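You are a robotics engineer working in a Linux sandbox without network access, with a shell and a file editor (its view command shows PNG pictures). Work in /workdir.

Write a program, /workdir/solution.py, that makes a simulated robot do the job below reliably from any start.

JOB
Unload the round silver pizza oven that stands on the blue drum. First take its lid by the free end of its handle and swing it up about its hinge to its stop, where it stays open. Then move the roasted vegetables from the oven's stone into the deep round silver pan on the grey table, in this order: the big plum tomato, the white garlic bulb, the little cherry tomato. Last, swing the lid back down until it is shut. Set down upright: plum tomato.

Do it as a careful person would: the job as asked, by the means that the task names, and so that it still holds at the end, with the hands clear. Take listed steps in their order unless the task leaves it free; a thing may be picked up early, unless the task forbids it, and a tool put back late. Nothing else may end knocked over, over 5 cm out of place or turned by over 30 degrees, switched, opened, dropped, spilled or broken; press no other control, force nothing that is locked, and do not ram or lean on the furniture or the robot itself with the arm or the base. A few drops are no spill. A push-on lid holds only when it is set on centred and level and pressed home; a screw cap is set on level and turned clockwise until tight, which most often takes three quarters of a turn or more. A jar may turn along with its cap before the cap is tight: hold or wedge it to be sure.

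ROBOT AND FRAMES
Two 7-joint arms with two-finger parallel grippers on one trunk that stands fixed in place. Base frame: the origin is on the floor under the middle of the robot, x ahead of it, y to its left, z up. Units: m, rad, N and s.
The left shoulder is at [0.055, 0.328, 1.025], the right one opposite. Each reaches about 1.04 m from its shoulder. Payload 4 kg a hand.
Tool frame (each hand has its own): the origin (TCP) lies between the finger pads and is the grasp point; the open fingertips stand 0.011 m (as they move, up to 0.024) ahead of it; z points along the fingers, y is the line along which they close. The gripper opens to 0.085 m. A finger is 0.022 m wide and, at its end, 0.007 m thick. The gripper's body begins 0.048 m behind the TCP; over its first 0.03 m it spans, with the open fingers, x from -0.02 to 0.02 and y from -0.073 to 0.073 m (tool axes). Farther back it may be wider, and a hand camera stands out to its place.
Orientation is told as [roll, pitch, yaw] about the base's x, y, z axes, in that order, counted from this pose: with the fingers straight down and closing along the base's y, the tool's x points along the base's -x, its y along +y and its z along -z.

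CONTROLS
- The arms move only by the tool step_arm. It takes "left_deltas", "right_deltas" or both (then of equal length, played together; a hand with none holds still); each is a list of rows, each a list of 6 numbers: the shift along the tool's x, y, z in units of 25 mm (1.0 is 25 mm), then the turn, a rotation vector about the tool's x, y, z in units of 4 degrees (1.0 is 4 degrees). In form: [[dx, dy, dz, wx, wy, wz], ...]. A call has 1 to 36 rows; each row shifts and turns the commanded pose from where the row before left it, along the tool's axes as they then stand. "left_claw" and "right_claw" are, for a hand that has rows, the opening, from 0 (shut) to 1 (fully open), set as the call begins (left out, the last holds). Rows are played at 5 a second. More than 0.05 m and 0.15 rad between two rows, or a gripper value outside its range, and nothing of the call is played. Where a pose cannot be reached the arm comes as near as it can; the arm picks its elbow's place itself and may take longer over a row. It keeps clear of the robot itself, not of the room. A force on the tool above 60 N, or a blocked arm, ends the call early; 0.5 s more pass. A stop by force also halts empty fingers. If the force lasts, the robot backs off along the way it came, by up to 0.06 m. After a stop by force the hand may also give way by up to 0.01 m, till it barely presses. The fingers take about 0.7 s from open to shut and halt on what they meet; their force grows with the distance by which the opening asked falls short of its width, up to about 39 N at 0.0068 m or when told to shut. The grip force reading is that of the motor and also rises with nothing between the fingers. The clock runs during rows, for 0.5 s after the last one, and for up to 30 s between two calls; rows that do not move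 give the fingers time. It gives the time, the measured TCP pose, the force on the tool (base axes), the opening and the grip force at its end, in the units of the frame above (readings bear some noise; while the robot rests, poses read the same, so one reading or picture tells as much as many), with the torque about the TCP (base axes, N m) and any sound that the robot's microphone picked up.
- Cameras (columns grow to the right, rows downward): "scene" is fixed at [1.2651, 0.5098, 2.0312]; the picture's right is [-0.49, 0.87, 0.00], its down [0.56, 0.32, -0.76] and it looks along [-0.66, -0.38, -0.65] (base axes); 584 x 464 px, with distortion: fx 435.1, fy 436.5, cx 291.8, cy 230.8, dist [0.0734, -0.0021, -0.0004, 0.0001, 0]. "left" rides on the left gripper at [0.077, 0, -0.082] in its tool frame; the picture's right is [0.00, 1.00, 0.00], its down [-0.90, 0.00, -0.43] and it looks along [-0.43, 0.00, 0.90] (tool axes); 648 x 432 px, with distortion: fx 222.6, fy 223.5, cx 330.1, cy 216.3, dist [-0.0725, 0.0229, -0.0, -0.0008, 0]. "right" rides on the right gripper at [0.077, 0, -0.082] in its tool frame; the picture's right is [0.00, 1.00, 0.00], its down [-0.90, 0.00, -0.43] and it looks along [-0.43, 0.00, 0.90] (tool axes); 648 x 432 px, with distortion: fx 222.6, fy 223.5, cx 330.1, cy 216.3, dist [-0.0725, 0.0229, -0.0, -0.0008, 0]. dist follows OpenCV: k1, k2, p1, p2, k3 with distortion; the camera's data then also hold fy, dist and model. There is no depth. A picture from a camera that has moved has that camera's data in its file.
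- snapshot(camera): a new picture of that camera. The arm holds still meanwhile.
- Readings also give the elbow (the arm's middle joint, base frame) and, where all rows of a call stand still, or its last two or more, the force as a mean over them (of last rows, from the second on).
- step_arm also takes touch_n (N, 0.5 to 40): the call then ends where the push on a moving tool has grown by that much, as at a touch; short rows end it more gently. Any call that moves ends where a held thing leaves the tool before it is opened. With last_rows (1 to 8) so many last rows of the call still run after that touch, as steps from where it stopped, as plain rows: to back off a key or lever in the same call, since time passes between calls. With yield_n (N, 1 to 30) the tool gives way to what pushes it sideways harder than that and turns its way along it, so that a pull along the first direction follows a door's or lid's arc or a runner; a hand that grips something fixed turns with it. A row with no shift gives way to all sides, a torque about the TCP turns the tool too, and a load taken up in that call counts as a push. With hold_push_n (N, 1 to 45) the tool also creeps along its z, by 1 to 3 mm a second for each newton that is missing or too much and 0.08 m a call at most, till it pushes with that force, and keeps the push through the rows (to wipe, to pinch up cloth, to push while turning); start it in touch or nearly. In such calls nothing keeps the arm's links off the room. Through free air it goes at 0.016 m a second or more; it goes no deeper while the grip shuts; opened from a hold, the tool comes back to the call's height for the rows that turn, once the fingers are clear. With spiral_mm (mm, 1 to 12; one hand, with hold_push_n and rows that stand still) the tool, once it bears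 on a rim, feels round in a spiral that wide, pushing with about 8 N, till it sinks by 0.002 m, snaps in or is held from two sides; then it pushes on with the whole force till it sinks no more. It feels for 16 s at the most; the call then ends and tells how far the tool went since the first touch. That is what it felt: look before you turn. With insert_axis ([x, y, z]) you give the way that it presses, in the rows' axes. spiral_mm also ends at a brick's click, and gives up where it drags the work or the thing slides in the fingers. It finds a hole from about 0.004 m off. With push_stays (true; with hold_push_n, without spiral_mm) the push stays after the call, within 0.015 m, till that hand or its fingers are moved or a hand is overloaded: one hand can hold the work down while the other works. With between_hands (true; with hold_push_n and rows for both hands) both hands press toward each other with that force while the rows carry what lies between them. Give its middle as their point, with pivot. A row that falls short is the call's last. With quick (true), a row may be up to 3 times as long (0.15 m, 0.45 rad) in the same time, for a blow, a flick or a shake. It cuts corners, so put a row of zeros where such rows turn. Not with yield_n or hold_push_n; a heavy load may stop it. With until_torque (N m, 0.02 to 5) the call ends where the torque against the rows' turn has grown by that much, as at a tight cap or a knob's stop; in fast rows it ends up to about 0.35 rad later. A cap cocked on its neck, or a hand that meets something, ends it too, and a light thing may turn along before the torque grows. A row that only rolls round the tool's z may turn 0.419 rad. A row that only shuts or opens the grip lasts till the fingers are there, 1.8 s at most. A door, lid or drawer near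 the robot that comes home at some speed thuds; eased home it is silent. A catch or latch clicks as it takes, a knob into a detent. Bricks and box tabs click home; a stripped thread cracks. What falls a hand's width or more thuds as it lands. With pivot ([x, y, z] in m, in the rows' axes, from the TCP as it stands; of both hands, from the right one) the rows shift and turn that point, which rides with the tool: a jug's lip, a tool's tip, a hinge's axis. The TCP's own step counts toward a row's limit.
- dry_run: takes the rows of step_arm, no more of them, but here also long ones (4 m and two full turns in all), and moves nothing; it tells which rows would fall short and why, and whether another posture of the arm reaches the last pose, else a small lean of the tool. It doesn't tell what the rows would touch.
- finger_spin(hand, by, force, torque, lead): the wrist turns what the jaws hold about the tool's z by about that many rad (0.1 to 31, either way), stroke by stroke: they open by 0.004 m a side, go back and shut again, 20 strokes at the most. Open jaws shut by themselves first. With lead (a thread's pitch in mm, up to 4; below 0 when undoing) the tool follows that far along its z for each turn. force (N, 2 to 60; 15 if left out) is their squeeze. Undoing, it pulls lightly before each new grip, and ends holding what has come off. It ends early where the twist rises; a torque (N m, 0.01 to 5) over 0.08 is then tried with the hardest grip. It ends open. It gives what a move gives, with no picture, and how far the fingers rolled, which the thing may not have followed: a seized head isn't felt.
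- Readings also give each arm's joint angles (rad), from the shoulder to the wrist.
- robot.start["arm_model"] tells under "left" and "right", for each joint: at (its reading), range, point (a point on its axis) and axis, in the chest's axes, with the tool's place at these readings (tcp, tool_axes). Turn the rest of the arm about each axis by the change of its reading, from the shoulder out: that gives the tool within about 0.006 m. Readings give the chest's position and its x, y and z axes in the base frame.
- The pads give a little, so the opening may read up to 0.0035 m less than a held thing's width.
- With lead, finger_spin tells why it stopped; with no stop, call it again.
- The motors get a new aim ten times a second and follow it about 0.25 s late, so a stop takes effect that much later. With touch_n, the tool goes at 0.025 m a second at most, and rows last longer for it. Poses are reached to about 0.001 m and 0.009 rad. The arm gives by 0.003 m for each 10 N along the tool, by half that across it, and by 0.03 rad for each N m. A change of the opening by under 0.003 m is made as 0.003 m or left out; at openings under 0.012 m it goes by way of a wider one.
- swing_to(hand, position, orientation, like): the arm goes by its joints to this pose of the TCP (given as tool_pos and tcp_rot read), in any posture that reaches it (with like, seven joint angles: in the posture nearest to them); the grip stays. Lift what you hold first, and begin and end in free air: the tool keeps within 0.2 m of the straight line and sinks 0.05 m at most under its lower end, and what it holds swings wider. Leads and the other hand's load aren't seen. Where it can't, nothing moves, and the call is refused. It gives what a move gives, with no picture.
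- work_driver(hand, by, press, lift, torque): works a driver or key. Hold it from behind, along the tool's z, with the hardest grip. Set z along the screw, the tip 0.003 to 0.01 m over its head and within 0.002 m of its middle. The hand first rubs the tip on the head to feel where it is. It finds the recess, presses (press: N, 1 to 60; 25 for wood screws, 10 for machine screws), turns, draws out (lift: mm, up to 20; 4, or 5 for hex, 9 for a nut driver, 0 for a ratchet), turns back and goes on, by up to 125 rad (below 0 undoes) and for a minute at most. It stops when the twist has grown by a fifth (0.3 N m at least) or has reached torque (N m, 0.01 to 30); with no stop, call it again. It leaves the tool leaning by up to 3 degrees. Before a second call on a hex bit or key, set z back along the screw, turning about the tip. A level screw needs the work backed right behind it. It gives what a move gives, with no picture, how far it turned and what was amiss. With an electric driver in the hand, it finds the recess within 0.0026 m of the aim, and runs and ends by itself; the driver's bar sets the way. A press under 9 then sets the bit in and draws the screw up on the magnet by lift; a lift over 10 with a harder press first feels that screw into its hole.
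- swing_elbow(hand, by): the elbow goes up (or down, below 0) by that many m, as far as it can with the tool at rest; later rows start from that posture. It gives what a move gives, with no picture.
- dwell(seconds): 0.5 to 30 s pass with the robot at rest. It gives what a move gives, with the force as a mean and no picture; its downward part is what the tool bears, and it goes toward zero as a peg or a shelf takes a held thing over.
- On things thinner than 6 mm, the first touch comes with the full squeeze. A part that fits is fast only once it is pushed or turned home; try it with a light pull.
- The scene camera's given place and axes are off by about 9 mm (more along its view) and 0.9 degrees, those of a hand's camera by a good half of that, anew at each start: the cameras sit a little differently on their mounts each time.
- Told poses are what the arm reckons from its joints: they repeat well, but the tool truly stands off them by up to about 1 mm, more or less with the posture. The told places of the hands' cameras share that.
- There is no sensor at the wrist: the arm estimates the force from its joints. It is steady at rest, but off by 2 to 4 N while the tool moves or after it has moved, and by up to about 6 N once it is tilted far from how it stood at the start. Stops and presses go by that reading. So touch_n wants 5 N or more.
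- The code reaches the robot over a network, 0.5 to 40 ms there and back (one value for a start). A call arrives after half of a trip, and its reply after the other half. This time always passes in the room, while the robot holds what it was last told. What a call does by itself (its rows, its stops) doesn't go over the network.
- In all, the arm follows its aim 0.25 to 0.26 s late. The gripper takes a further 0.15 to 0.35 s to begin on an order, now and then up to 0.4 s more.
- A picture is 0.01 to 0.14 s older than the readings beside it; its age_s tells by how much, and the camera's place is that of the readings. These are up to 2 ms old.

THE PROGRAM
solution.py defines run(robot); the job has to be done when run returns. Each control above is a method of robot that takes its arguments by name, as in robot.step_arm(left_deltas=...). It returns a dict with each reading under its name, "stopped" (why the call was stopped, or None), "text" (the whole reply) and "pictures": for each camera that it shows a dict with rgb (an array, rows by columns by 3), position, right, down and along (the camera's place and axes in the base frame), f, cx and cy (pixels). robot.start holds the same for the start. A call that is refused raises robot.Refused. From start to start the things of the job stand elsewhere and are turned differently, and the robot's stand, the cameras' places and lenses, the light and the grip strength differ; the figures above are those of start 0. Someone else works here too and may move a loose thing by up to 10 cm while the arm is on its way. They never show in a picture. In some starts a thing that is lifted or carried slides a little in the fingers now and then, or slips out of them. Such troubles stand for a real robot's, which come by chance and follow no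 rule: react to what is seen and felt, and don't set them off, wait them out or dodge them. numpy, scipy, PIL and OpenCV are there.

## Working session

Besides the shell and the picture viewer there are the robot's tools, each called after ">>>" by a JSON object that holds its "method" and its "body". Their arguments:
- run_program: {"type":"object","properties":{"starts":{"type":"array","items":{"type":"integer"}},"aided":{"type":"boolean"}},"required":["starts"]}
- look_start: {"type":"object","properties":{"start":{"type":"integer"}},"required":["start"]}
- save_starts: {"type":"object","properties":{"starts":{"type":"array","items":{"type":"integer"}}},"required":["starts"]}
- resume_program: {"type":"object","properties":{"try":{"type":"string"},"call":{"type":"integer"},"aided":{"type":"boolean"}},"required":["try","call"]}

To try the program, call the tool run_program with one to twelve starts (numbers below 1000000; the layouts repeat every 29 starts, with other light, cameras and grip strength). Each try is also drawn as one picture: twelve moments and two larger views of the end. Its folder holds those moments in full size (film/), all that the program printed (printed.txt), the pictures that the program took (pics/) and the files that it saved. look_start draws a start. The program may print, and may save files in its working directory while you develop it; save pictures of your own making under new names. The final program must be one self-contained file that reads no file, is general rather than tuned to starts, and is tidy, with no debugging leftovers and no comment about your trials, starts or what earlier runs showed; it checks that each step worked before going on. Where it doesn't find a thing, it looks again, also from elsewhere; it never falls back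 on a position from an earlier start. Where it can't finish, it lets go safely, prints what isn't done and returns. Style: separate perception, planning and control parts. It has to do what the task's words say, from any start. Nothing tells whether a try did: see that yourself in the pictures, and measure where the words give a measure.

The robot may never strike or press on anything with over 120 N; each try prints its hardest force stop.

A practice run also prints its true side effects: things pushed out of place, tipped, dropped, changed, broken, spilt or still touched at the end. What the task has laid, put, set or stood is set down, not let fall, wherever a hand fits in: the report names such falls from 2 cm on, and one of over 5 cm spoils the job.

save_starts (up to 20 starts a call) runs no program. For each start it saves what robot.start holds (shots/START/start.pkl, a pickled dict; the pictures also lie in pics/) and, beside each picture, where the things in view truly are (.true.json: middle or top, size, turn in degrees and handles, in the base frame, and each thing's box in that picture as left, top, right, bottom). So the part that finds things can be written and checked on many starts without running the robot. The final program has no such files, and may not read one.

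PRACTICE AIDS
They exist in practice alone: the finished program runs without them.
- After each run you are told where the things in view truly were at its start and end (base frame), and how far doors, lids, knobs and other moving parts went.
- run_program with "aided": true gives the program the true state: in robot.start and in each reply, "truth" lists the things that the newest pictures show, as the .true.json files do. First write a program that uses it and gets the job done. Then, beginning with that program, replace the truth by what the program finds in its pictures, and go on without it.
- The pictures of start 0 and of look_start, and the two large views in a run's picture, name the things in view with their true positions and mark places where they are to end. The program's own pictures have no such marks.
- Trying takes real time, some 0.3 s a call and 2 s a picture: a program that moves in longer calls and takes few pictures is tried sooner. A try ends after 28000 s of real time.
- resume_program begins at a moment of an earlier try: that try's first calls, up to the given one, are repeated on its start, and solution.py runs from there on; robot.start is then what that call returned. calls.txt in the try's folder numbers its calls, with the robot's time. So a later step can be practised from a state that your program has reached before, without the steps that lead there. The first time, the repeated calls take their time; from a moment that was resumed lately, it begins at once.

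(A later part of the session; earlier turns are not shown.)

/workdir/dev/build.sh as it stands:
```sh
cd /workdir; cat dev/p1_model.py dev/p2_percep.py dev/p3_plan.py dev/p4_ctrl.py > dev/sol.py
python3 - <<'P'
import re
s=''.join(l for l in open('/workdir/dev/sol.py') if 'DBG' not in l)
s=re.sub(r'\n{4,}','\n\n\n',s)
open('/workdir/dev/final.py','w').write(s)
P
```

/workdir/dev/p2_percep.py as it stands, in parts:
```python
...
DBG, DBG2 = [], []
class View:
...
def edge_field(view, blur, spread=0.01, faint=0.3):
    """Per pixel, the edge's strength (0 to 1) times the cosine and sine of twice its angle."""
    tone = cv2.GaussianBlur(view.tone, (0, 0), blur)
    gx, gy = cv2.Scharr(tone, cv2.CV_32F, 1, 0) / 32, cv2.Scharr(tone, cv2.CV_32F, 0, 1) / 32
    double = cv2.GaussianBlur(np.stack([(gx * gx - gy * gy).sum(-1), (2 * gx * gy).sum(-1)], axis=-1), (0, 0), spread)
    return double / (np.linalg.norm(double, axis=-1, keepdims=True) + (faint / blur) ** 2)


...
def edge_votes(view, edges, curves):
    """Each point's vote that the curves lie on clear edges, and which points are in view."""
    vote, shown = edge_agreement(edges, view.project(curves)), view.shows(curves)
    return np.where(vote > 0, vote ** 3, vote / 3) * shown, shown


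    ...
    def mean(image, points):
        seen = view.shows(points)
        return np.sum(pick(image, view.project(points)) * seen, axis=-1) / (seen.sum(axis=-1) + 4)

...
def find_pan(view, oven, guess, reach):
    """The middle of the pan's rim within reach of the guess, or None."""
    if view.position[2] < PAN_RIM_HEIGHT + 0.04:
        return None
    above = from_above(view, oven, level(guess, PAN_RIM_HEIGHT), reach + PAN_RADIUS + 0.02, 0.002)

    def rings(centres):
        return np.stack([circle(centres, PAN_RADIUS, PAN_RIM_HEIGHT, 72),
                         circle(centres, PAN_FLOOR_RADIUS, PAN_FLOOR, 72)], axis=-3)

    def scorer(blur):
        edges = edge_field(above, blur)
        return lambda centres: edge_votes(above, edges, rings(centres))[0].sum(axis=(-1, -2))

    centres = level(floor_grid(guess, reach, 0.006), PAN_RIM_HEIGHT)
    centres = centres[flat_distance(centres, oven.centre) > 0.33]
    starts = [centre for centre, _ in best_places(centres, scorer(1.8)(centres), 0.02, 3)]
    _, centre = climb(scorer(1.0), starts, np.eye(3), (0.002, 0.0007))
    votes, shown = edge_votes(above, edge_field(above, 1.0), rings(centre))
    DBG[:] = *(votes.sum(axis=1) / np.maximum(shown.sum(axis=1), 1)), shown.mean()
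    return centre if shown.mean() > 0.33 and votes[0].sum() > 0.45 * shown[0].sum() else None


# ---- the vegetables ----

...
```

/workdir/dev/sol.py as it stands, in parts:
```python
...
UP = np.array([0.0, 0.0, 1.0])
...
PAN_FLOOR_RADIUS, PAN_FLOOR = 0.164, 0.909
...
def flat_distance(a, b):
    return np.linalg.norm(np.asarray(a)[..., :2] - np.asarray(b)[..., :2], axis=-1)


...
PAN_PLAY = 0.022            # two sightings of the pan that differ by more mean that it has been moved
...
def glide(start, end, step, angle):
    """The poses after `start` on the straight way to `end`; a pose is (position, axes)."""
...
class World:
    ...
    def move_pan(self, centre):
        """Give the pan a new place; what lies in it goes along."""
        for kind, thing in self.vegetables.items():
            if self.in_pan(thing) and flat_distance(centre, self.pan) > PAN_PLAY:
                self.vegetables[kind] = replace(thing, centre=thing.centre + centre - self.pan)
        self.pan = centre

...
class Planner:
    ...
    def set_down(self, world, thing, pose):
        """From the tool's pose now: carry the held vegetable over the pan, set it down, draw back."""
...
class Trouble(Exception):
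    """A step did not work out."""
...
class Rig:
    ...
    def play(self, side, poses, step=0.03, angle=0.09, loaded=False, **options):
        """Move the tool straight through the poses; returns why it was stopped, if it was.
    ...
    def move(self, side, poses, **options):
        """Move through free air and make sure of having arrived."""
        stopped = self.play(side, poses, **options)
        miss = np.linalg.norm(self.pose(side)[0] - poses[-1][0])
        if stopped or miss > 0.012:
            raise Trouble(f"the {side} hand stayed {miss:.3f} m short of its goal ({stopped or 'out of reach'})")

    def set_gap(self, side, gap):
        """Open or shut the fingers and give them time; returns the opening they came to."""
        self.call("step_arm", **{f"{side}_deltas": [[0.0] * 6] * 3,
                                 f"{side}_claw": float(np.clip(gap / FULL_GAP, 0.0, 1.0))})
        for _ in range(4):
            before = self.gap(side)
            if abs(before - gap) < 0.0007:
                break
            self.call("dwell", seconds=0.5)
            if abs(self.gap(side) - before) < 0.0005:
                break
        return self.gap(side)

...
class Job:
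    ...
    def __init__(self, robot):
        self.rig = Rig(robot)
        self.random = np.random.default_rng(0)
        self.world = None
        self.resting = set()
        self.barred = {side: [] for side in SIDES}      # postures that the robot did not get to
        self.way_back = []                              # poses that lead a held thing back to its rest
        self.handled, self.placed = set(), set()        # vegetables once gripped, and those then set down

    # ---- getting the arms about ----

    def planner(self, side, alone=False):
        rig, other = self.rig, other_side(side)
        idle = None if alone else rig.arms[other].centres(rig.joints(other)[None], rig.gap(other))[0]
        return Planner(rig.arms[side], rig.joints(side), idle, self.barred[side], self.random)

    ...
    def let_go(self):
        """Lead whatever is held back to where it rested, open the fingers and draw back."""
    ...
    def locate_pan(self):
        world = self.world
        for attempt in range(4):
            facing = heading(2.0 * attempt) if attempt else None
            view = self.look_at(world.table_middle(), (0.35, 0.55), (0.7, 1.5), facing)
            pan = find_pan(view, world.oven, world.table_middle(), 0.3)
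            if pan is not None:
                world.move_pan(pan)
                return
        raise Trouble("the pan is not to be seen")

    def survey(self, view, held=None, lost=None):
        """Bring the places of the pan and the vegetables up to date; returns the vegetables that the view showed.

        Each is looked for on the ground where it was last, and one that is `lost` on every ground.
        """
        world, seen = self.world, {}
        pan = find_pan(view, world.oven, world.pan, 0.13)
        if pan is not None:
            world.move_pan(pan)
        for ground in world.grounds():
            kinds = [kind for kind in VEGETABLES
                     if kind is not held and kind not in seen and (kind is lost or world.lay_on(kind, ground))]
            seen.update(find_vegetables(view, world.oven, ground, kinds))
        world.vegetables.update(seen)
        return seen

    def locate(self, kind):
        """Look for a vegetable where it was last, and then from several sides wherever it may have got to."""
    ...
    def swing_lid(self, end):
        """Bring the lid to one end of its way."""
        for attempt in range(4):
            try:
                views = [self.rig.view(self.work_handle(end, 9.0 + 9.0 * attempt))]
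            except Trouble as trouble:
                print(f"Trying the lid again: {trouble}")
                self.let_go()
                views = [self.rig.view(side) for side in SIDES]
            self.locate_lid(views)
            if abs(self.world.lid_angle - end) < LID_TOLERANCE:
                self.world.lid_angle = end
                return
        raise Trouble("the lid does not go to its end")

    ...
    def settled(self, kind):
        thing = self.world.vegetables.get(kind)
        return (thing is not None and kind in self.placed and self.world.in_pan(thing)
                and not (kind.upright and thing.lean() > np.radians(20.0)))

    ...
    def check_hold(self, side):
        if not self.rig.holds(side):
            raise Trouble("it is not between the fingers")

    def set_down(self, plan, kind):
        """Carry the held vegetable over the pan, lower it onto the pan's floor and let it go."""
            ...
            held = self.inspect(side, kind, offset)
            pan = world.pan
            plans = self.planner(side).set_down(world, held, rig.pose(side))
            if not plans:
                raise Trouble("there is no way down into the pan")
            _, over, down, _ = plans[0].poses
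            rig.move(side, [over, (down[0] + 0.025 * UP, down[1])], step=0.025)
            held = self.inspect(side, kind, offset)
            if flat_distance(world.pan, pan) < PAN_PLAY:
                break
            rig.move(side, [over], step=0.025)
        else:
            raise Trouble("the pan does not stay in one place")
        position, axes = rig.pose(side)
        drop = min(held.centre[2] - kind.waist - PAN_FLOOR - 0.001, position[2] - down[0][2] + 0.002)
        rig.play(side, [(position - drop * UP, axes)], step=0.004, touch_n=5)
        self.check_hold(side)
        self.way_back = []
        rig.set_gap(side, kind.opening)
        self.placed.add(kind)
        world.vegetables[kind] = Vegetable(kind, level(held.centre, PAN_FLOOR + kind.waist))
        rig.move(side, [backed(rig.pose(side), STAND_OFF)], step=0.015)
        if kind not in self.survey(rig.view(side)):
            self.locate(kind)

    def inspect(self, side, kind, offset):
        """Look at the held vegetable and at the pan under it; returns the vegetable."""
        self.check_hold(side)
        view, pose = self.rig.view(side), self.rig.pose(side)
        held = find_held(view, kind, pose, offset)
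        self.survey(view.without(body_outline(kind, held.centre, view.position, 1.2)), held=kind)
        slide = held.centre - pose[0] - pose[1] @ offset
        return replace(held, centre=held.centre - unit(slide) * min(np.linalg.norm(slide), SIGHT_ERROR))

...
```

```bash
cd /workdir; cat dev/p3_plan.py
```

```text
# ======================================================================================
# Planning
# ======================================================================================

# Spheres that cover the hand (x, y, z and radius in the tool frame) and one open finger.
HAND_SPHERES = np.array([
    [0, 0, -0.260, 0.055], [0, 0, -0.210, 0.044], [0, 0, -0.160, 0.044], [0, 0, -0.110, 0.046],
    [0.082, 0, -0.098, 0.028], [0.066, 0.025, -0.152, 0.030], [0.066, -0.025, -0.152, 0.030],
    [-0.04, 0, -0.100, 0.030], [0, 0.044, -0.066, 0.028], [0, -0.044, -0.066, 0.028]])
FINGER_SPHERES = np.array([[0, 0.055, -0.028, 0.018], [0, 0.047, -0.001, 0.012]])
LINK_RADII = np.array([0.058, 0.048, 0.058, 0.068, 0.058, 0.05, 0.042, 0.046, 0.056])
RADII = np.concatenate([LINK_RADII, HAND_SPHERES[:, 3], FINGER_SPHERES[:, 3], FINGER_SPHERES[:, 3]])
AMPLE = np.repeat([0.05, 0.03, 0.012], [len(LINK_RADII), len(HAND_SPHERES), 2 * len(FINGER_SPHERES)])
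GROUND_GIVE = np.where(AMPLE < 0.02, 0.01, 0.0)      # the fingers are meant to come near the ground
ON_HAND = slice(len(LINK_RADII), None)
WRIST_BACK, WRIST_REACH = 0.31, 0.733
ARM_WEIGHTS = 9.81 * np.array([1.98, 2.02, 1.17])    # N, lumped at the elbow, the wrist and the tool
SHOULDER_TORQUE = 32.0      # N m, the most that the shoulder's motor gives
LID_LOAD = 17.0             # N that the arm should have to spare when it raises the lid
LID_SECTION = np.array([[0.258, 1.08], [0.245, 1.19], [0.20, 1.212], [0.0, 1.212]])

HANDLE_GRIP = HANDLE_END + 0.028 * unit(HANDLE_ROOT - HANDLE_END)
HANDLE_GAP = 0.066          # opening with which the fingers come to the handle
STAND_OFF = 0.085           # length of the straight last part of an approach
CARRY_RISE = 0.07           # how far over the stone a vegetable is carried
TIP_CLEARANCE = 0.004       # fingertips over the ground when they close on a vegetable
PAN_PLAY = 0.022            # two sightings of the pan that differ by more mean that it has been moved
LEAST_EASE = 0.2
PAD_HALF_WIDTH = 0.011
DELIVERY_RANGES = ((-2.0, 2.0), (-0.12, 0.12), (-0.12, 0.12))
RULED_OUT = 20.0
FULL_TURN = (-3.3, 3.3)
TRAVEL_COST = 0.04 * np.array([1.0, 1.0, 0.7, 0.7, 0.5, 0.5, 0.3])


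def rotation_between(start, end):
    """Rotation vectors, in the base's axes, that turn one set of axes into the other."""
    turned = end @ np.swapaxes(start, -1, -2)
    sine = 0.5 * (turned[..., [2, 0, 1], [1, 2, 0]] - turned[..., [1, 2, 0], [2, 0, 1]])
    cosine = 0.5 * (np.trace(turned, axis1=-2, axis2=-1) - 1)
    return unit(sine) * np.arctan2(np.linalg.norm(sine, axis=-1), cosine)[..., None]


def glide(start, end, step, angle):
    """The poses after `start` on the straight way to `end`; a pose is (position, axes)."""
    shift, spin = end[0] - start[0], rotation_between(start[1], end[1])
    angles = np.linalg.norm(spin, axis=-1)
    count = int(max(np.linalg.norm(shift, axis=-1).max() / step, angles.max() / angle)) + 1
    return [(start[0] + share * shift, turn(spin, share * angles) @ start[1])
            for share in np.arange(1, count + 1) / count]


def backed(pose, distance):
    """The pose drawn back along the fingers."""
    return pose[0] - distance * pose[1][..., 2], pose[1]


def strain(ease):
    """The cost of moving with so little ease."""
    return 2 * (1 - np.sqrt(np.maximum(ease, LEAST_EASE))) + 4 * np.maximum(LEAST_EASE - ease, 0.0)


def tip_length(gap):
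    """How far the fingertips stand ahead of the tool's origin."""
    return 0.011 + 0.013 * np.sqrt(max(1 - gap / FULL_GAP, 0.0))


def hand_centres(position, axes, gap):
    finger = FINGER_SPHERES[:, :3] + [0.0, (gap - FULL_GAP) / 2, tip_length(gap) - tip_length(FULL_GAP)]
    local = np.concatenate([HAND_SPHERES[:, :3], finger, finger * [1, -1, 1]])
    return position[..., None, :] + local @ np.swapaxes(axes, -1, -2)


class Arm:
    """The kinematics of one arm; every method takes a stack of postures."""

    def __init__(self, start, side):
        model = start["arm_model"][side]
        chest, chest_axes = np.array(start["chest position"]), np.array(start["chest axes"])
        self.side = side
        self.known_joints = np.array(model["at"])
        self.low, self.high = np.array(model["range"]).T
        self.pivots = chest + np.array(model["point"]) @ chest_axes
        self.spindles = unit(np.array(model["axis"]) @ chest_axes)
        self.tool = chest + np.array(model["tcp"]) @ chest_axes
        self.tool_axes = Rotation.from_matrix((np.array(model["tool_axes"]) @ chest_axes).T).as_matrix()
        self.shoulder = self.pivots[1]
        self.crosses = np.array([np.cross(np.eye(3), spindle) for spindle in self.spindles])

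    def forward(self, joints):
        """The tool's position and axes, and each joint's pivot and axis."""
        change = (joints - self.known_joints)[..., None, None]
        turns = np.eye(3) + np.sin(change) * self.crosses + (1 - np.cos(change)) * (self.crosses @ self.crosses)
        axes, shift, pivots, spindles = np.eye(3)[None], np.zeros((len(joints), 3)), [], []
        for index, (pivot, spindle) in enumerate(zip(self.pivots, self.spindles)):
            pivots.append(axes @ pivot + shift)
            axes = axes @ turns[:, index]
            spindles.append(axes @ spindle)
            shift = pivots[-1] - axes @ pivot
        return axes @ self.tool + shift, axes @ self.tool_axes, np.stack(pivots, 1), np.stack(spindles, 1)

    def solve(self, joints, pose, rounds, slack=0.0):
        """Go towards a pose with the least joint motion, as the robot does.

        Returns the joints, the remaining miss and how far they are from a singular posture.
        """
        for _ in range(rounds + 1):
            reached = joints
            position, axes, pivots, spindles = self.forward(joints)
            moves = np.concatenate([np.cross(spindles, position[:, None] - pivots), 0.3 * spindles], axis=2)
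            miss = np.concatenate([pose[0] - position, 0.3 * rotation_between(axes, pose[1])], axis=1)
            gram = np.swapaxes(moves, 1, 2) @ moves
            step = (moves @ np.linalg.solve(gram + 2e-5 * np.eye(6), miss[..., None]))[..., 0]
            step /= np.maximum(2 * np.abs(step).max(axis=1, keepdims=True), 1.0)
            joints = np.clip(joints + step, self.low + slack, self.high - slack)
        return reached, np.linalg.norm(miss, axis=1), np.sqrt(np.abs(np.linalg.eigvalsh(gram)[:, 0]))

    def lift(self, joints):
        """The weight (N) that the tool can raise before the shoulder's motor is at its limit."""
        position, _, pivots, spindles = self.forward(joints)
        arms = np.stack([pivots[:, 3], pivots[:, 5], position], axis=1) - pivots[:, 1:2]
        levers = np.sum(np.cross(arms, UP) * spindles[:, 1:2], axis=-1)
        return (SHOULDER_TORQUE - np.abs(levers @ ARM_WEIGHTS)) / np.maximum(np.abs(levers[:, 2]), 0.1)

    def slack(self, joints):
        return np.minimum(joints - self.low, self.high - joints).min(axis=-1)

    def centres(self, joints, gap):
        """The centres of the spheres that cover the arm and its hand."""
        position, axes, pivots, _ = self.forward(joints)
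        upper = np.linspace(pivots[:, 1], pivots[:, 3], 5, axis=1)[:, 1:]
        fore = np.linspace(pivots[:, 3], pivots[:, 5], 6, axis=1)[:, 1:]
        return np.concatenate([upper, fore, hand_centres(position, axes, gap)], axis=1)


def outside(*excesses):
    """Signed distance to a shape, from how far a point exceeds it in each direction."""
    return np.sqrt(sum(np.maximum(e, 0) ** 2 for e in excesses)) + np.minimum(reduce(np.maximum, excesses), 0)


def box_distance(points, low, high):
    return outside(*(np.maximum(low[i] - points[..., i], points[..., i] - high[i]) for i in range(3)))


def segment_distance(points, start, end):
    way = end - start
    share = np.clip(np.sum((points - start) * way, axis=-1) / np.sum(way * way, axis=-1), 0.0, 1.0)
    return np.linalg.norm(points - start - share[..., None] * way, axis=-1)


@dataclass
class World:
    """What is known of the things; `doubt` is how far the oven may be off its place."""
    oven: Oven
    doubt: float = 0.0
    lid_angle: float = 0.0
    pan: np.ndarray = None
    vegetables: dict = field(default_factory=dict)

    def room_axes(self):
        return turn(UP, self.oven.place[2] + ROOM_TURN)

    def in_room(self, points):
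        return (points - self.oven.centre) @ self.room_axes()

    def table_middle(self):
        return self.oven.centre + self.room_axes() @ PAN_ZONE.mean(axis=0) * [1, 1, 0] + PAN_RIM_HEIGHT * UP

    def in_pan(self, thing):
        return (self.pan is not None and flat_distance(thing.centre, self.pan) < PAN_RADIUS - thing.kind.radius
                and thing.centre[2] < PAN_RIM_HEIGHT + thing.kind.radius)

    def grounds(self):
        """Where vegetables can lie: the stone, the pan's floor and the table round the pan."""
        def disc(middle, radius):
            return Ground(middle, radius, lambda points: flat_distance(points, middle) < radius - 0.005)

        def on_table(points):
            room = level(self.in_room(points), TABLE_HEIGHT - 0.05)
            return ((box_distance(room, *ROOM_BOXES[0]) < -0.015) & (box_distance(room, *ROOM_BOXES[1]) > 0.015)
                    & (flat_distance(points, self.pan) > PAN_RADIUS + 0.01))

        return (disc(level(self.oven.centre, STONE_HEIGHT), STONE_RADIUS),
                disc(level(self.pan, PAN_FLOOR), PAN_FLOOR_RADIUS),
                Ground(level(self.table_middle(), TABLE_HEIGHT), 0.33, on_table, clutter=0.15))

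    def lay_on(self, kind, ground):
        """Whether a vegetable was last on this ground; one that was never seen is taken to be on the stone."""
        foot = self.vegetables[kind].centre[2] - kind.waist if kind in self.vegetables else STONE_HEIGHT
        return abs(foot - ground.middle[2]) < 0.001

    def move_pan(self, centre):
        """Give the pan a new place; what lies in it goes along."""
        for kind, thing in self.vegetables.items():
            if self.in_pan(thing) and flat_distance(centre, self.pan) > PAN_PLAY:
                self.vegetables[kind] = replace(thing, centre=thing.centre + centre - self.pan)
        self.pan = centre

    def distance(self, points, give=0.0):
        """How far the points are from everything but the robot, with the ground `give` lower."""
        room, height = self.in_room(points + np.multiply.outer(give, UP)), points[..., 2]
        distances = [box_distance(room, *box) for box in ROOM_BOXES]
        distances += [outside(flat_distance(room, post) - post[2], height - post[3]) for post in ROOM_POSTS]
        out = flat_distance(points, self.oven.centre)
        distances += [outside(out - FLANGE_OUTER - 0.01, height + give - STONE_HEIGHT),
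                      outside(FLANGE_INNER - out, out - FLANGE_OUTER, height - FLANGE_HEIGHT)]
        shut = (self.oven.swung(points, -self.lid_angle) - self.oven.centre) @ self.oven.axes
        section = np.stack([np.hypot(shut[..., 0], shut[..., 1]), shut[..., 2]], axis=-1)
        distances += [segment_distance(section, a, b) - 0.011 for a, b in zip(LID_SECTION, LID_SECTION[1:])]
        distances.append(segment_distance(shut, 1.8 * HANDLE_ROOT - 0.8 * HANDLE_END, HANDLE_END) - HANDLE_RADIUS)
        if self.pan is None:
            distances.append(box_distance(room, *PAN_ZONE))
        else:
            out = flat_distance(points, self.pan)
            distances += [outside(out - PAN_RADIUS, height + give - PAN_FLOOR),
                          outside(np.abs(out - PAN_RADIUS) - 0.008, height - PAN_RIM_HEIGHT)]
        distances += [np.linalg.norm(points - thing.centre, axis=-1) - thing.kind.radius - 0.006
                      for thing in self.vegetables.values()]
        return reduce(np.minimum, distances) - self.doubt

    def without(self, kind):
        return replace(self, vegetables={k: thing for k, thing in self.vegetables.items() if k is not kind})

    def in_sight(self, eyes, target):
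        """Whether nothing stands between each eye and the target."""
        sure = replace(self, doubt=0.0, pan=self.table_middle(), vegetables={})
        return sure.distance(np.linspace(eyes, target, 16)[:-3]).min(axis=0) > 0.0


@dataclass
class Stage:
    """One key pose of a motion, for each of its alternatives, with the opening and the world there."""
    pose: tuple
    gap: float
    world: World
    load: float = 4.0

    def only(self, index):
        return replace(self, pose=(self.pose[0][index], self.pose[1][index]))


@dataclass
class Plan:
    """A motion of one arm: the posture to begin in and its stages."""
    side: str
    joints: np.ndarray
    stages: list
    cost: float
    ease: float

    @property
    def poses(self):
        return [stage.pose for stage in self.stages]


def grip_offset(kind, axes):
    """Where in the tool frame to have a vegetable's middle: deep on the pads, the tips off the ground."""
    sine, cosine = np.abs(axes[:, 2, 0]), np.maximum(-axes[:, 2, 2], 0.05)
    spare = kind.waist - TIP_CLEARANCE
    from_side = np.minimum(spare / (sine + cosine) + 0.004 * (1 - sine) ** 4, PAD_HALF_WIDTH)
    from_tip = np.minimum((spare - from_side * sine) / cosine, 0.017)
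    return np.stack([(from_side - PAD_HALF_WIDTH) * np.sign(axes[:, 2, 0]), np.zeros(len(axes)),
                     tip_length(2 * kind.radius) - from_tip], axis=-1)


def delivery(world, thing, carried, offset, choices):
    """The stages over the pan, on its floor and drawn back, and their costs.

    `offset` is the vegetable's middle in the tool frame; choices are a turn about the vertical
    and a place relative to the pan's middle. A leaning vegetable is righted on the way.
    """
    kind = thing.kind
    spot = level(world.pan, PAN_FLOOR + kind.waist) + level(choices[:, 1:], 0.0)
    axes = turn(UP, choices[:, 0]) @ thing.righting() @ carried[1]
    down = (spot - (axes @ offset[..., None])[..., 0], axes)
    over = (level(down[0], 0.0) + carried[0] * UP, axes)
    lowest = (down[0][:, 2] + axes[:, 2, 2] * tip_length(2 * kind.radius)
              - np.abs(axes[:, 2, :2]) @ [PAD_HALF_WIDTH, kind.opening / 2 + 0.007])
    off_middle = flat_distance(spot, world.pan)
    costs = (0.1 * np.abs(choices[:, 0]) + 2 * off_middle + 100 * np.maximum(off_middle - 0.1, 0.0)
             + 100 * np.maximum(ROOM_BOXES[0, 0, 0] + 0.05 - world.in_room(spot)[:, 0], 0.0)
             + 1000 * np.maximum(PAN_FLOOR + 0.002 - lowest, 0.0))
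    for other in world.vegetables.values():
        apart = flat_distance(spot, other.centre) - kind.radius - other.kind.radius
        costs += 30 * np.maximum(0.045 - apart, 0.0) + RULED_OUT * (apart < 0.015)
    return [Stage(pose, kind.opening, world) for pose in (over, down, backed(down, STAND_OFF))], costs


class Planner:
    """Finds motions for one arm.

    `idle` holds the sphere centres of the other arm, if it counts; `barred` lists postures to keep off.
    """

    def __init__(self, arm, joints, idle, barred, random):
        self.arm, self.joints, self.idle, self.random = arm, joints, idle, random
< truncated lines 299-315 >
...)
        clear = self.clearances(centres, world)
        for start, end in ((level(self.arm.pivots[0], 0.8), self.arm.shoulder), (self.arm.shoulder, centres[:, 2:3])):
            own = segment_distance(centres[:, ON_HAND], start, end) - RADII[ON_HAND] - 0.06
            clear[:, ON_HAND] = np.minimum(clear[:, ON_HAND], own)
        return clear

    def allowed(self, joints):
        """Whether postures keep off the barred ones."""
        reach = np.minimum(0.7 * np.abs(self.joints - self.barred).max(axis=1), 0.35)
        return np.all(np.abs(joints[:, None] - self.barred).max(axis=2) >= reach, axis=1)

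    def ease(self, joints, miss, agility, stage):
        """From 0 to 1: how far postures are from collisions, joint limits and singularities."""
        room = (self.arm_clearances(joints, stage.gap, stage.world) / AMPLE).min(axis=1)
        ease = reduce(np.minimum, [room, (self.arm.slack(joints) - 0.11) / 0.25, (agility - 0.008) / 0.05, 1.0])
        return np.minimum(ease, np.maximum(1.5 - miss / 0.001, -1 - 20 * miss))

    # ---- searching among motions of the tool ----

    def hand_ease(self, stages):
        """The ease of each alternative as far as the hand's poses alone tell it."""
        ease = 1.0
        for stage in stages:
            wrist = np.linalg.norm(backed(stage.pose, WRIST_BACK)[0] - self.arm.shoulder, axis=1)
            room = self.clearances(hand_centres(*stage.pose, stage.gap), stage.world) / AMPLE[ON_HAND]
            ease = reduce(np.minimum, [ease, room.min(axis=1), (WRIST_REACH - wrist) / 0.03])
        return ease

    def follow(self, stages, joints):
        """The least ease and the greatest lack of strength (N) along each alternative, begun in these postures."""
        ease, lack = np.ones(len(joints)), np.maximum(stages[0].load - self.arm.lift(joints), 0.0)
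        for before, stage in zip(stages, stages[1:]):
            swinging = stage.world.lid_angle != before.world.lid_angle
            for pose in [stage.pose] if swinging else glide(before.pose, stage.pose, 0.055, 0.2):
                joints, miss, agility = self.arm.solve(joints, pose, 2)
                ease = np.minimum(ease, self.ease(joints, miss, agility, stage))
            lack = np.maximum(lack, stage.load - self.arm.lift(joints))
        return ease, lack

    def can_begin(self, plan):
        """Whether the arm stands at the plan's start, in a posture that serves about as well as its own."""
        position, axes, _, _ = self.arm.forward(self.joints[None])
        ease, lack = self.follow(plan.stages, np.array([self.joints, plan.joints]))
        return (np.linalg.norm(position[0] - plan.poses[0][0]) < 0.012
                and np.linalg.norm(rotation_between(axes[0], plan.poses[0][1])) < 0.05
                and ease[0] > 0.7 * LEAST_EASE and lack[0] < max(lack[1] + 0.7, 2.0))

    def search(self, build, low, high, from_here=False, posture_cost=None):
        """Good plans among the alternatives, the best first.

        build(choices) gives the stages and the costs for rows of choices between `low` and `high`.
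        With `from_here` the first stage is where the tool stands; else any posture may begin.
        """
        low, high = np.array(low, float), np.array(high, float)

        def varied(choices, spread, times):
            changes = self.random.normal(0.0, spread, (times,) + choices.shape) * (high - low)
            changes[0] = 0.0
            return np.clip(choices + changes, low, high).reshape(-1, len(low))

        choices = self.random.uniform(low, high, (600 if from_here else 2500, len(low)))
        for spread, times in ((0.1, 10), (0.04, 6), (0.0, 1))[2 * from_here:]:
            stages, costs = build(choices)
            costs = costs + strain(self.hand_ease(stages[from_here:])) + 0.7 * self.random.random(len(costs))
            choices = varied(choices[np.argsort(costs)[:120]], spread, times)
        joints = np.tile(self.joints, (len(choices), 1))
        if not from_here:
            joints = np.concatenate([joints, joints + self.random.normal(0.0, 0.6, joints.shape),
                                     self.random.uniform(self.arm.low, self.arm.high, (5 * len(joints), 7))])
            choices = np.tile(choices, (7, 1))
        for rounds, spread in ((25, 0.04), (6, 0.015), (6, None)):
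            stages, costs = build(choices)
            ease = 1.0
            if not from_here:
                joints, miss, agility = self.arm.solve(joints, stages[0].pose, rounds, 0.2)
                ease = self.ease(joints, miss, agility, stages[0]) - ~self.allowed(joints)
            onward, lack = self.follow(stages, joints)
            ease = np.minimum(ease, onward)
            costs = costs + strain(ease) + 0.2 * lack + 0.03 * lack ** 2 + np.abs(joints - self.joints) @ TRAVEL_COST
            costs = costs + (posture_cost(joints) if posture_cost else 0.0)
            best = np.argsort(costs)[:30]
            if spread is not None:
                choices = varied(choices[best], spread, 8)
                nudges = self.random.normal(0.0, 0.0 if from_here else 5 * spread, (len(choices), 7))
                nudges[:len(best)] = 0.0
                joints = np.tile(joints[best], (8, 1)) + nudges
        return [Plan(self.arm.side, joints[i], [stage.only(i) for stage in stages], costs[i], ease[i])
                for i in best if ease[i] > LEAST_EASE and costs[i] < RULED_OUT]

    # ---- the motions of the job ----

    def look(self, world, target, distances, rises, facing=None):
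        """Poses from which the hand's camera sees the target, at best from the side `facing`."""
        wary = replace(world, doubt=world.doubt + 0.02)

        def build(choices):
            distance, rise, around, roll = choices.T
            outward = heading(around) * np.cos(rise)[:, None] + np.outer(np.sin(rise), UP)
            eyes = target + outward * distance[:, None]
            axes = turn(outward, roll) @ frame(-outward, -UP) @ turn([1, 0, 0], -0.15) @ CAMERA_AXES.T
            costs = 2 * RULED_OUT * ~world.in_sight(eyes, target)
            return ([Stage((eyes - axes @ CAMERA_PLACE, axes), FULL_GAP, wary)],
                    costs + (0.0 if facing is None else 1 - heading(around) @ facing))

        return self.search(build, *zip(distances, rises, FULL_TURN, FULL_TURN))

    def rest(self, world):
        """Poses near the shoulder, away from the oven, the lid's sweep and the pan."""
        wary = replace(world, doubt=world.doubt + 0.04)
        outward = np.array([1.0, np.sign(self.arm.shoulder[1]), 1.0])

        def crowding(centres):
            return 3.0 * np.maximum(0.5 - self.aloofness(centres, world), 0.0)

        def build(choices):
            pose = (self.arm.shoulder + choices[:, :3] * outward,
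                    frame(level(choices[:, 3:5], -1.0), heading(choices[:, 5])))
            return ([Stage(pose, FULL_GAP, replace(wary, lid_angle=angle)) for angle in np.linspace(0, LID_STOP, 4)],
                    crowding(hand_centres(*pose, FULL_GAP)))

        return self.search(build, *zip((-0.2, 0.3), (-0.1, 0.35), (0.1, 0.45), (-0.5, 0.5), (-0.5, 0.5), FULL_TURN),
                           posture_cost=lambda joints: crowding(self.arm.centres(joints, FULL_GAP)))

    def aloofness(self, centres, world):
        """How far spheres keep from the space in which the other arm may have to work."""
        other = self.arm.shoulder * [1, -1, 1]
        places = [world.oven.centre, world.oven.point(HANDLE_END), world.table_middle()]
        return reduce(np.minimum, [segment_distance(level(centres, 0.0), level(other, 0.0), level(place, 0.0))
                                   for place in places]).min(axis=-1)

    def back_off(self, world, pose, gap, length=0.07):
        """The straight move that best leads the arm out of a tight place, or None."""
        ways = unit(np.concatenate([[UP, -pose[1][:, 2]], self.random.normal(size=(80, 3))]))
        joints = np.tile(self.joints, (len(ways), 1))
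        start = self.arm_clearances(joints[:1], gap, world)
        worst = np.zeros(len(ways))
        for distance in np.linspace(0.0, length, 5)[1:]:
            joints, miss, _ = self.arm.solve(joints, (pose[0] + distance * ways, pose[1]), 3, 0.1)
            clear = self.arm_clearances(joints, gap, world)
            worst = np.minimum(worst, (clear - np.minimum(start, 0.02)).min(axis=1) - miss)
        gain = np.minimum(clear.min(axis=1), 0.07) - start.min() + 10 * worst + 0.01 * ways[:, 2]
        return (pose[0] + length * ways[np.argmax(gain)], pose[1]) if gain.max() > 0 else None

    def swing_lid(self, world, end):
        """Approach the handle, swing the lid to the angle `end` and draw back.

        The fingers close across the handle, at best with one of them under it. The handle may
        turn between the pads where the arm can't follow it otherwise.
        """
        oven = world.oven
        along = oven.axes @ unit(HANDLE_END - HANDLE_ROOT)
        angles = np.linspace(world.lid_angle, end, int(abs(end - world.lid_angle) / np.radians(6.0)) + 2)
        load = LID_LOAD if end > 0 else LID_LOAD / 2

        def build(choices):
            roll, roll_slip, first_pitch, last_pitch = choices.T
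            end_on = np.maximum(np.abs(first_pitch), np.abs(last_pitch)) < np.radians(58.0)
            pivot = np.where(end_on, 0.018, 0.002)[:, None]
            stages, costs = [], 1.5 * np.abs(roll_slip) + np.where(end_on, 1.0, 2.0) * np.abs(last_pitch - first_pitch)
            for angle, share in zip(angles, np.linspace(0.0, 1.0, len(angles))):
                closing = turn(along, roll + share * roll_slip) @ oven.hinge_axis
                fingers = turn(closing, first_pitch + share * (last_pitch - first_pitch)) @ -along
                axes = turn(oven.hinge_axis, angle) @ frame(fingers, closing)
                stages.append(Stage((oven.lid_point(HANDLE_GRIP, angle) - pivot * axes[..., 2], axes), HANDLE_GAP,
                                    replace(world, lid_angle=angle, pan=None), load))
                costs = costs + 0.5 * (1 - np.abs(closing[:, 2])) / len(angles)
            return [replace(stages[0], pose=backed(stages[0].pose, STAND_OFF)), *stages,
                    replace(stages[-1], pose=backed(stages[-1].pose, STAND_OFF))], costs

        return self.search(build, *zip(FULL_TURN, (-1.1, 1.1), (-2.0, 2.0), (-2.0, 2.0)))

    def transfer(self, world, thing):
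        """Hover over a vegetable, take it, lift it, carry it over the pan, set it down, draw back.

        The fingers close level, and the hand leans so that its camera looks from above.
        """
        kind, world = thing.kind, world.without(thing.kind)
        ground = thing.centre[2] - kind.waist

        def build(choices):
            tilt, around = choices[:, :2].T
            fingers = heading(around) * np.sin(tilt)[:, None] - np.outer(np.cos(tilt), UP)
            axes = frame(fingers, heading(around - np.pi / 2))
            offset = grip_offset(kind, axes)
            grip = (thing.centre - (axes @ offset[..., None])[..., 0], axes)
            lifted = (grip[0] + (CARRY_RISE + max(PAN_RIM_HEIGHT - ground, 0.0)) * UP, axes)
            stages, costs = delivery(world, thing, lifted, offset, choices[:, 2:])
            return ([Stage(pose, kind.opening, world) for pose in (backed(grip, STAND_OFF), grip, lifted)] + stages,
                    costs + 0.5 * tilt ** 2)

        return self.search(build, *zip((-0.25, 1.35), FULL_TURN, *DELIVERY_RANGES))

    def set_down(self, world, thing, pose):
        """From the tool's pose now: carry the held vegetable over the pan, set it down, draw back."""
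        world = world.without(thing.kind)

        def build(choices):
            here = (np.tile(pose[0], (len(choices), 1)), np.tile(pose[1], (len(choices), 1, 1)))
            stages, costs = delivery(world, thing, here, (thing.centre - pose[0]) @ pose[1], choices)
            return ([Stage(here, 2 * thing.kind.radius, world)] + stages,
                    costs + 2 * flat_distance(here[0], stages[0].pose[0]))

        return self.search(build, *zip(*DELIVERY_RANGES), from_here=True)

    # ---- motions of the joints ----

    def route(self, world, goal, berth):
        """Postures that lead to the goal by straight moves of the joints, or None.

        The arm keeps `berth` off everything, or less near an end that is tighter than that.
        """
        ends = np.array([self.joints, goal])
        at_ends = self.arm_clearances(ends, FULL_GAP, world)
        at_ends = np.minimum(at_ends, np.maximum(at_ends.min(axis=1, keepdims=True), 0.016)) - 0.004

        def free(a, b):
            joints = np.linspace(a, b, int(np.abs(a - b).max() / 0.04) + 2)
            needed = (at_ends + berth * np.abs(joints[:, None] - ends).max(axis=2, keepdims=True)).min(axis=1)
            return (np.all(self.allowed(joints))
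                    and np.all(self.arm_clearances(joints, FULL_GAP, world) > np.minimum(needed, berth)))

        if free(*ends):
            return list(ends)
        trees = [[[end]] for end in ends]
        for attempt in range(1000):
            grown, other = trees[attempt % 2], trees[1 - attempt % 2]
            aim = np.clip(ends[0] + self.random.random() * (ends[1] - ends[0])
                          + self.random.normal(0.0, self.random.choice([0.5, 1.0, 2.0]), 7),
                          self.arm.low + 0.2, self.arm.high - 0.2)
            branch = min(grown, key=lambda way: np.linalg.norm(way[-1] - aim))
            bud = branch[-1] + unit(aim - branch[-1]) * min(self.random.uniform(0.2, 1.0),
                                                            np.linalg.norm(aim - branch[-1]))
            if not free(branch[-1], bud):
                continue
            grown.append(branch + [bud])
            facing = min(other, key=lambda way: np.linalg.norm(way[-1] - bud))
            if free(facing[-1], bud):
                return shortened((grown[-1] + facing[::-1])[::1 if attempt % 2 == 0 else -1], free)
        return None

    def hop(self, goal, longest=0.9):
        """The next posture towards the goal, so near that the tool's way there is nearly straight."""
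        way = goal - self.joints
        for count in range(int(np.abs(way).max() / longest) + 1, 30):
            tool = self.arm.forward(np.linspace(self.joints, self.joints + way / count, 9))[0]
            if (tool[:, 2].min() > min(tool[0, 2], tool[-1, 2]) - 0.025
                    and np.linalg.norm(tool - np.linspace(tool[0], tool[-1], 9), axis=1).max() < 0.1):
                break
        return self.joints + way / count


def shortened(way, free):
    """The way without the postures that can be left out."""
    kept, index = [way[0]], 0
    while index < len(way) - 1:
        index = next(i for i in range(len(way) - 1, index, -1) if i == index + 1 or free(way[index], way[i]))
        kept.append(way[index])
    return kept
```

```bash
cd /workdir/dev; python3 t15.py | tail -22; cd ..; ls runs | tail -30 | tr '\n' ' '; echo; sed -n 1,8p runs/032_*/calls.txt | cut -c1-250 | head -12; grep -il "touch" runs/03[012]*/calls.txt | wc -l
```

```text
1182 good 696 held same 120 of them good 119
old false 0 miss held same 3
missed
dir/runs/031_start310/pics/097_right.png ('garlic bulb', 'same') [0.002 0.002 0.436 0.559 0.507]
dir/runs/032_start316/pics/092_right.png ('garlic bulb', 'same') [0.038 0.038 0.105 0.437 0.326]
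kdir/runs/031_start311/pics/102_left.png ('garlic bulb', 'same') [0.007 0.007 0.696 0.472 0.222]
new false 0 miss held 2 of 232 old miss 5
err added [0.0052 0.01   0.013  0.0135] 102 err old [0.0042 0.0072 0.0103 0.0129] lost 0
023_start11 024_start11 025_start11 026_start11 027_start11 028_start11 029_start11 030_start302 030_start303 030_start304 030_start305 031_start306 031_start307 031_start308 031_start309 031_start310 031_start311 031_start312 031_start313 032_start314 032_start315 032_start316 032_start317 032_start318 032_start322 032_start328 032_start351 033_start1 033_start61 033_start7 
1 2.3 s snapshot
2 9.9 s swing_to
3 12.6 s swing_to
4 12.6 s snapshot
5 22.1 s swing_to
6 24.6 s swing_to
7 29.6 s swing_to
8 31.9 s swing_to
0
```

```bash
cd /workdir; ls runs/032_start314; grep -h "step_arm" runs/0[012]*/log.txt runs/033*/log.txt 2>/dev/null | grep -i "touch\|push" | cut -c1-260 | tail -20; echo; grep -h "step_arm" runs/0[012]*/log.txt runs/033*/log.txt 2>/dev/null | wc -l
```

```text
calls.txt
film
film.png
pics
printed.txt
solution.py

1260
```

View /tmp/a.png

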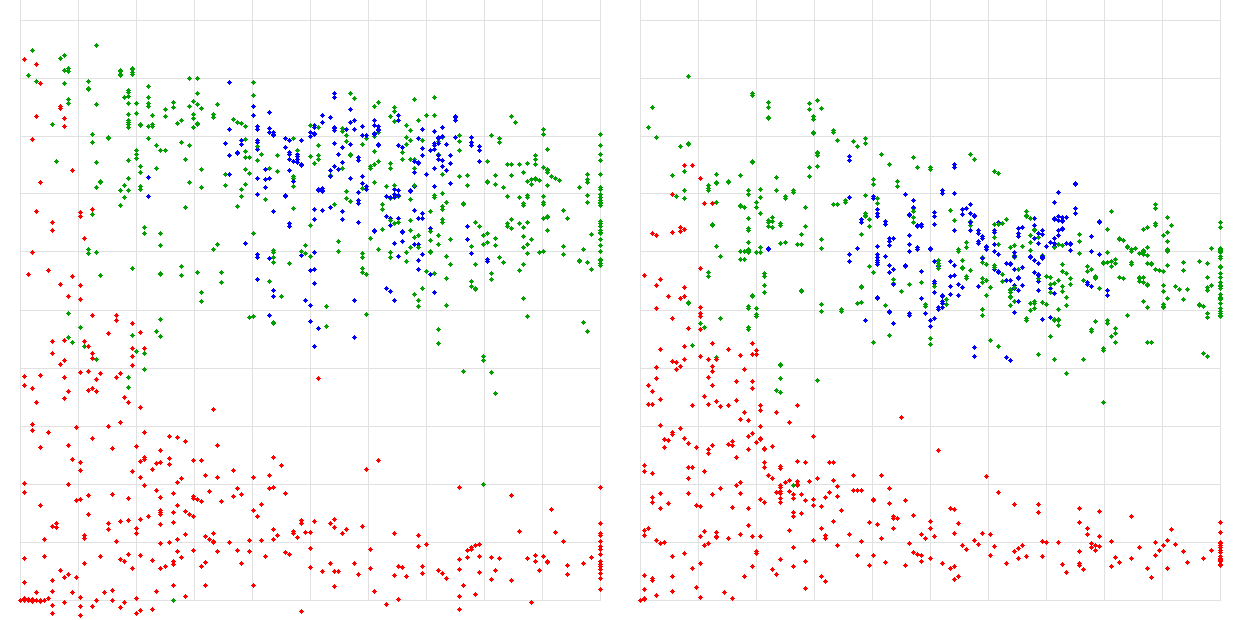

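```bash
cd /workdir/dev; python3 - <<'P'
import re
p='p2_percep.py'; s=open(p).read()
old='''    votes, shown = edge_votes(above, edge_field(above, 1.0), rings(centre))
    DBG[:] = *(votes.sum(axis=1) / np.maximum(shown.sum(axis=1), 1)), shown.mean()
    return centre if shown.mean() > 0.33 and votes[0].sum() > 0.45 * shown[0].sum() else None
'''
new='''    votes, shown = edge_votes(above, edge_field(above, 1.0), rings(centre))
    DBG[:] = *(votes.sum(axis=1) / np.maximum(shown.sum(axis=1), 1)), shown.mean()
    evidence = votes.sum(axis=1) / np.maximum(shown.sum(axis=1), 1) @ [0.6, 0.4]
    needed = max(0.36, 0.72 - 1.2 * shown.mean())       # the less of the pan is in view, the better it has to fit
    return centre if shown.mean() > 0.15 and evidence > needed else None
'''
assert old in s; open(p,'w').write(s.replace(old,new))

p='p4_ctrl.py'; s=open(p).read()
def rep(old,new):
    global s
    assert s.count(old)==1,(s.count(old),old); s=s.replace(old,new)
rep('''        self.handled, self.placed = set(), set()        # vegetables once gripped, and those then set down
''','''        self.handled, self.placed = set(), set()        # vegetables once gripped, and those then set down
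        self.pan_in_view = False                        # whether the last survey showed the pan
''')
rep('''        pan = find_pan(view, world.oven, world.pan, 0.13)
        if pan is not None:
            world.move_pan(pan)
''','''        pan = find_pan(view, world.oven, world.pan, 0.13)
        self.pan_in_view = pan is not None
        if self.pan_in_view:
            world.move_pan(pan)
''')
rep('''                self.let_go()
                self.locate(kind)
        if not self.settled(kind):
''','''                self.let_go()
                self.locate(kind)
                if not self.pan_in_view:
                    self.locate_pan()
        if not self.settled(kind):
''')
rep('''        for _ in range(4):
            held = self.inspect(side, kind, offset)
            pan = world.pan
            plans = self.planner(side).set_down(world, held, rig.pose(side))
''','''        for attempt in range(4):
            held = self.look_down(side, kind, offset)
            pan = world.pan
            plans = self.planner(side).set_down(world, held, rig.pose(side))
''')
rep('''            if flat_distance(world.pan, pan) < PAN_PLAY:
                break
            rig.move(side, [over], step=0.025)
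        else:
            raise Trouble("the pan does not stay in one place")
        position, axes = rig.pose(side)
        drop = min(held.centre[2] - kind.waist - PAN_FLOOR - 0.001, position[2] - down[0][2] + 0.002)
        rig.play(side, [(position - drop * UP, axes)], step=0.004, touch_n=5)
        self.check_hold(side)
''','''            pan_in_place = flat_distance(world.pan, pan) < PAN_PLAY if self.pan_in_view else attempt > 0
            if pan_in_place and self.lower(side, held, down) < 0.008 + 0.004 * attempt:
                break
            rig.move(side, [over], step=0.025)
        else:
            raise Trouble("it does not get down to the pan's floor")
        self.check_hold(side)
''')
rep('''    def inspect(self, side, kind, offset):
''','''    def lower(self, side, held, down):
        """Lower the held vegetable onto the pan's floor; returns how far short of that a touch stopped it."""
        position, axes = self.rig.pose(side)
        drop = min(held.centre[2] - held.kind.waist - PAN_FLOOR - 0.001, position[2] - down[0][2] + 0.002)
        self.rig.play(side, [(position - drop * UP, axes)], step=0.004, touch_n=5)
        return self.rig.pose(side)[0][2] - (position[2] - drop)

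    def look_down(self, side, kind, offset):
        """Inspect from here, and then from back along the way, till the pan is seen; returns the vegetable."""
        for pose in [None] + glide(*self.way_back[:2], 0.08, 0.3)[:3]:
            if pose is not None:
                self.rig.move(side, [pose], step=0.025)
            held = self.inspect(side, kind, offset)
            if self.pan_in_view:
                return held
        raise Trouble("the pan is not where it was")

    def inspect(self, side, kind, offset):
''')
open(p,'w').write(s)
P
sh build.sh; cd /workdir; cat dev/sol.py dev/aid.py dev/inject2.py > solution.py; python3 -c "import ast;ast.parse(open('solution.py').read())"; awk 'length>120' dev/final.py; grep -n "3 \[\|stale pan\|find_pan" runs/033_start1/log.txt | head -30
```

```text
47:    find_pan [-2.2 -3.8] [0.79 0.44 1.  ] true [0.646, 0.255, 0.92] 1.0s
51:    find_pan None [0.66 0.5  0.15] true [0.646, 0.255, 0.92] 0.3s
61:    find_pan None [0.93 0.66 0.11] true [0.646, 0.255, 0.92] 0.3s
68:    find_pan None [0.74 0.46 0.25] true [0.646, 0.255, 0.92] 0.3s
75:    find_pan None [0.82 0.19 0.1 ] true [0.646, 0.255, 0.92] 0.2s
84:    find_pan [-2.2 -3.1] [0.81 0.52 0.6 ] true [0.646, 0.255, 0.92] 0.3s
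91:    find_pan [-2.9 -5.1] [0.79 0.45 0.62] true [0.646, 0.255, 0.92] 0.2s
99:    find_pan [-0.9 -4.4] [0.77 0.5  0.72] true [0.646, 0.255, 0.92] 0.3s
103:TROUBLE stale pan [0.699 0.322 0.936]
117:    find_vegetables cher 0.00 | garl 1.33 [ 0.2  0.3 -0.5] true [[0.631, 0.232, 0.933], [0.592, -0.255, 1.07], [0.568, -0.071, 1.058]] 0.5s
123:    find_pan None [0.64 0.29 0.24] true [0.646, 0.255, 0.92] 0.3s
130:    find_pan None [0.7  0.32 0.17] true [0.646, 0.255, 0.92] 0.3s
138:    find_pan [ 0.7 -0.7] [0.77 0.33 0.48] true [0.646, 0.255, 0.92] 0.3s
145:    find_pan [-2.6 -0.7] [0.8  0.34 0.81] true [0.646, 0.255, 0.92] 0.3s
152:    find_pan [-2.6 -2.7] [0.78 0.43 0.91] true [0.646, 0.255, 0.92] 0.2s
160:    find_pan [ 3.4 -5.3] [0.59 0.16 0.49] true [0.646, 0.255, 0.92] 0.3s
161:    find_vegetables cher 0.73 [-2.5 -2.5 -0.5] | garl 0.55 true [[0.631, 0.232, 0.933], [0.866, 0.42, 0.922], [0.568, -0.071, 1.058]] 0.8s
168:    find_pan [-4.6 -2. ] [0.81 0.34 0.96] true [0.646, 0.255, 0.92] 0.3s
175:    find_pan None [0.75 0.36 0.32] true [0.646, 0.255, 0.92] 0.3s
182:    find_pan [-3.2 -4. ] [0.72 0.31 0.94] true [0.646, 0.255, 0.92] 0.3s
190:    find_pan [-3.8 -4.1] [0.75 0.43 0.95] true [0.646, 0.255, 0.92] 0.3s
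199:    find_pan None [0.61 0.58 0.07] true [0.646, 0.255, 0.92] 0.3s
207:    find_pan [-4.5 -2.1] [0.75 0.31 0.92] true [0.646, 0.255, 0.92] 0.3s
214:    find_pan [-3.2 -4.1] [0.78 0.45 1.  ] true [0.646, 0.255, 0.92] 0.3s
222:    find_pan None [0.63 0.1  0.27] true [0.646, 0.255, 0.92] 0.2s
230:    find_pan [-4.6 -2. ] [0.78 0.39 0.97] true [0.646, 0.255, 0.92] 0.3s
238:    find_pan None [0.26 0.67 0.22] true [0.646, 0.255, 0.92] 0.3s
245:    find_pan [-3.9 -2.7] [0.78 0.44 0.97] true [0.646, 0.255, 0.92] 0.3s
253:    find_pan [ 4.1 -7.3] [0.52 0.06 0.4 ] true [0.646, 0.255, 0.92] 0.3s
261:    find_pan [-5.3 -2. ] [0.77 0.4  0.95] true [0.646, 0.255, 0.92] 0.3s
```

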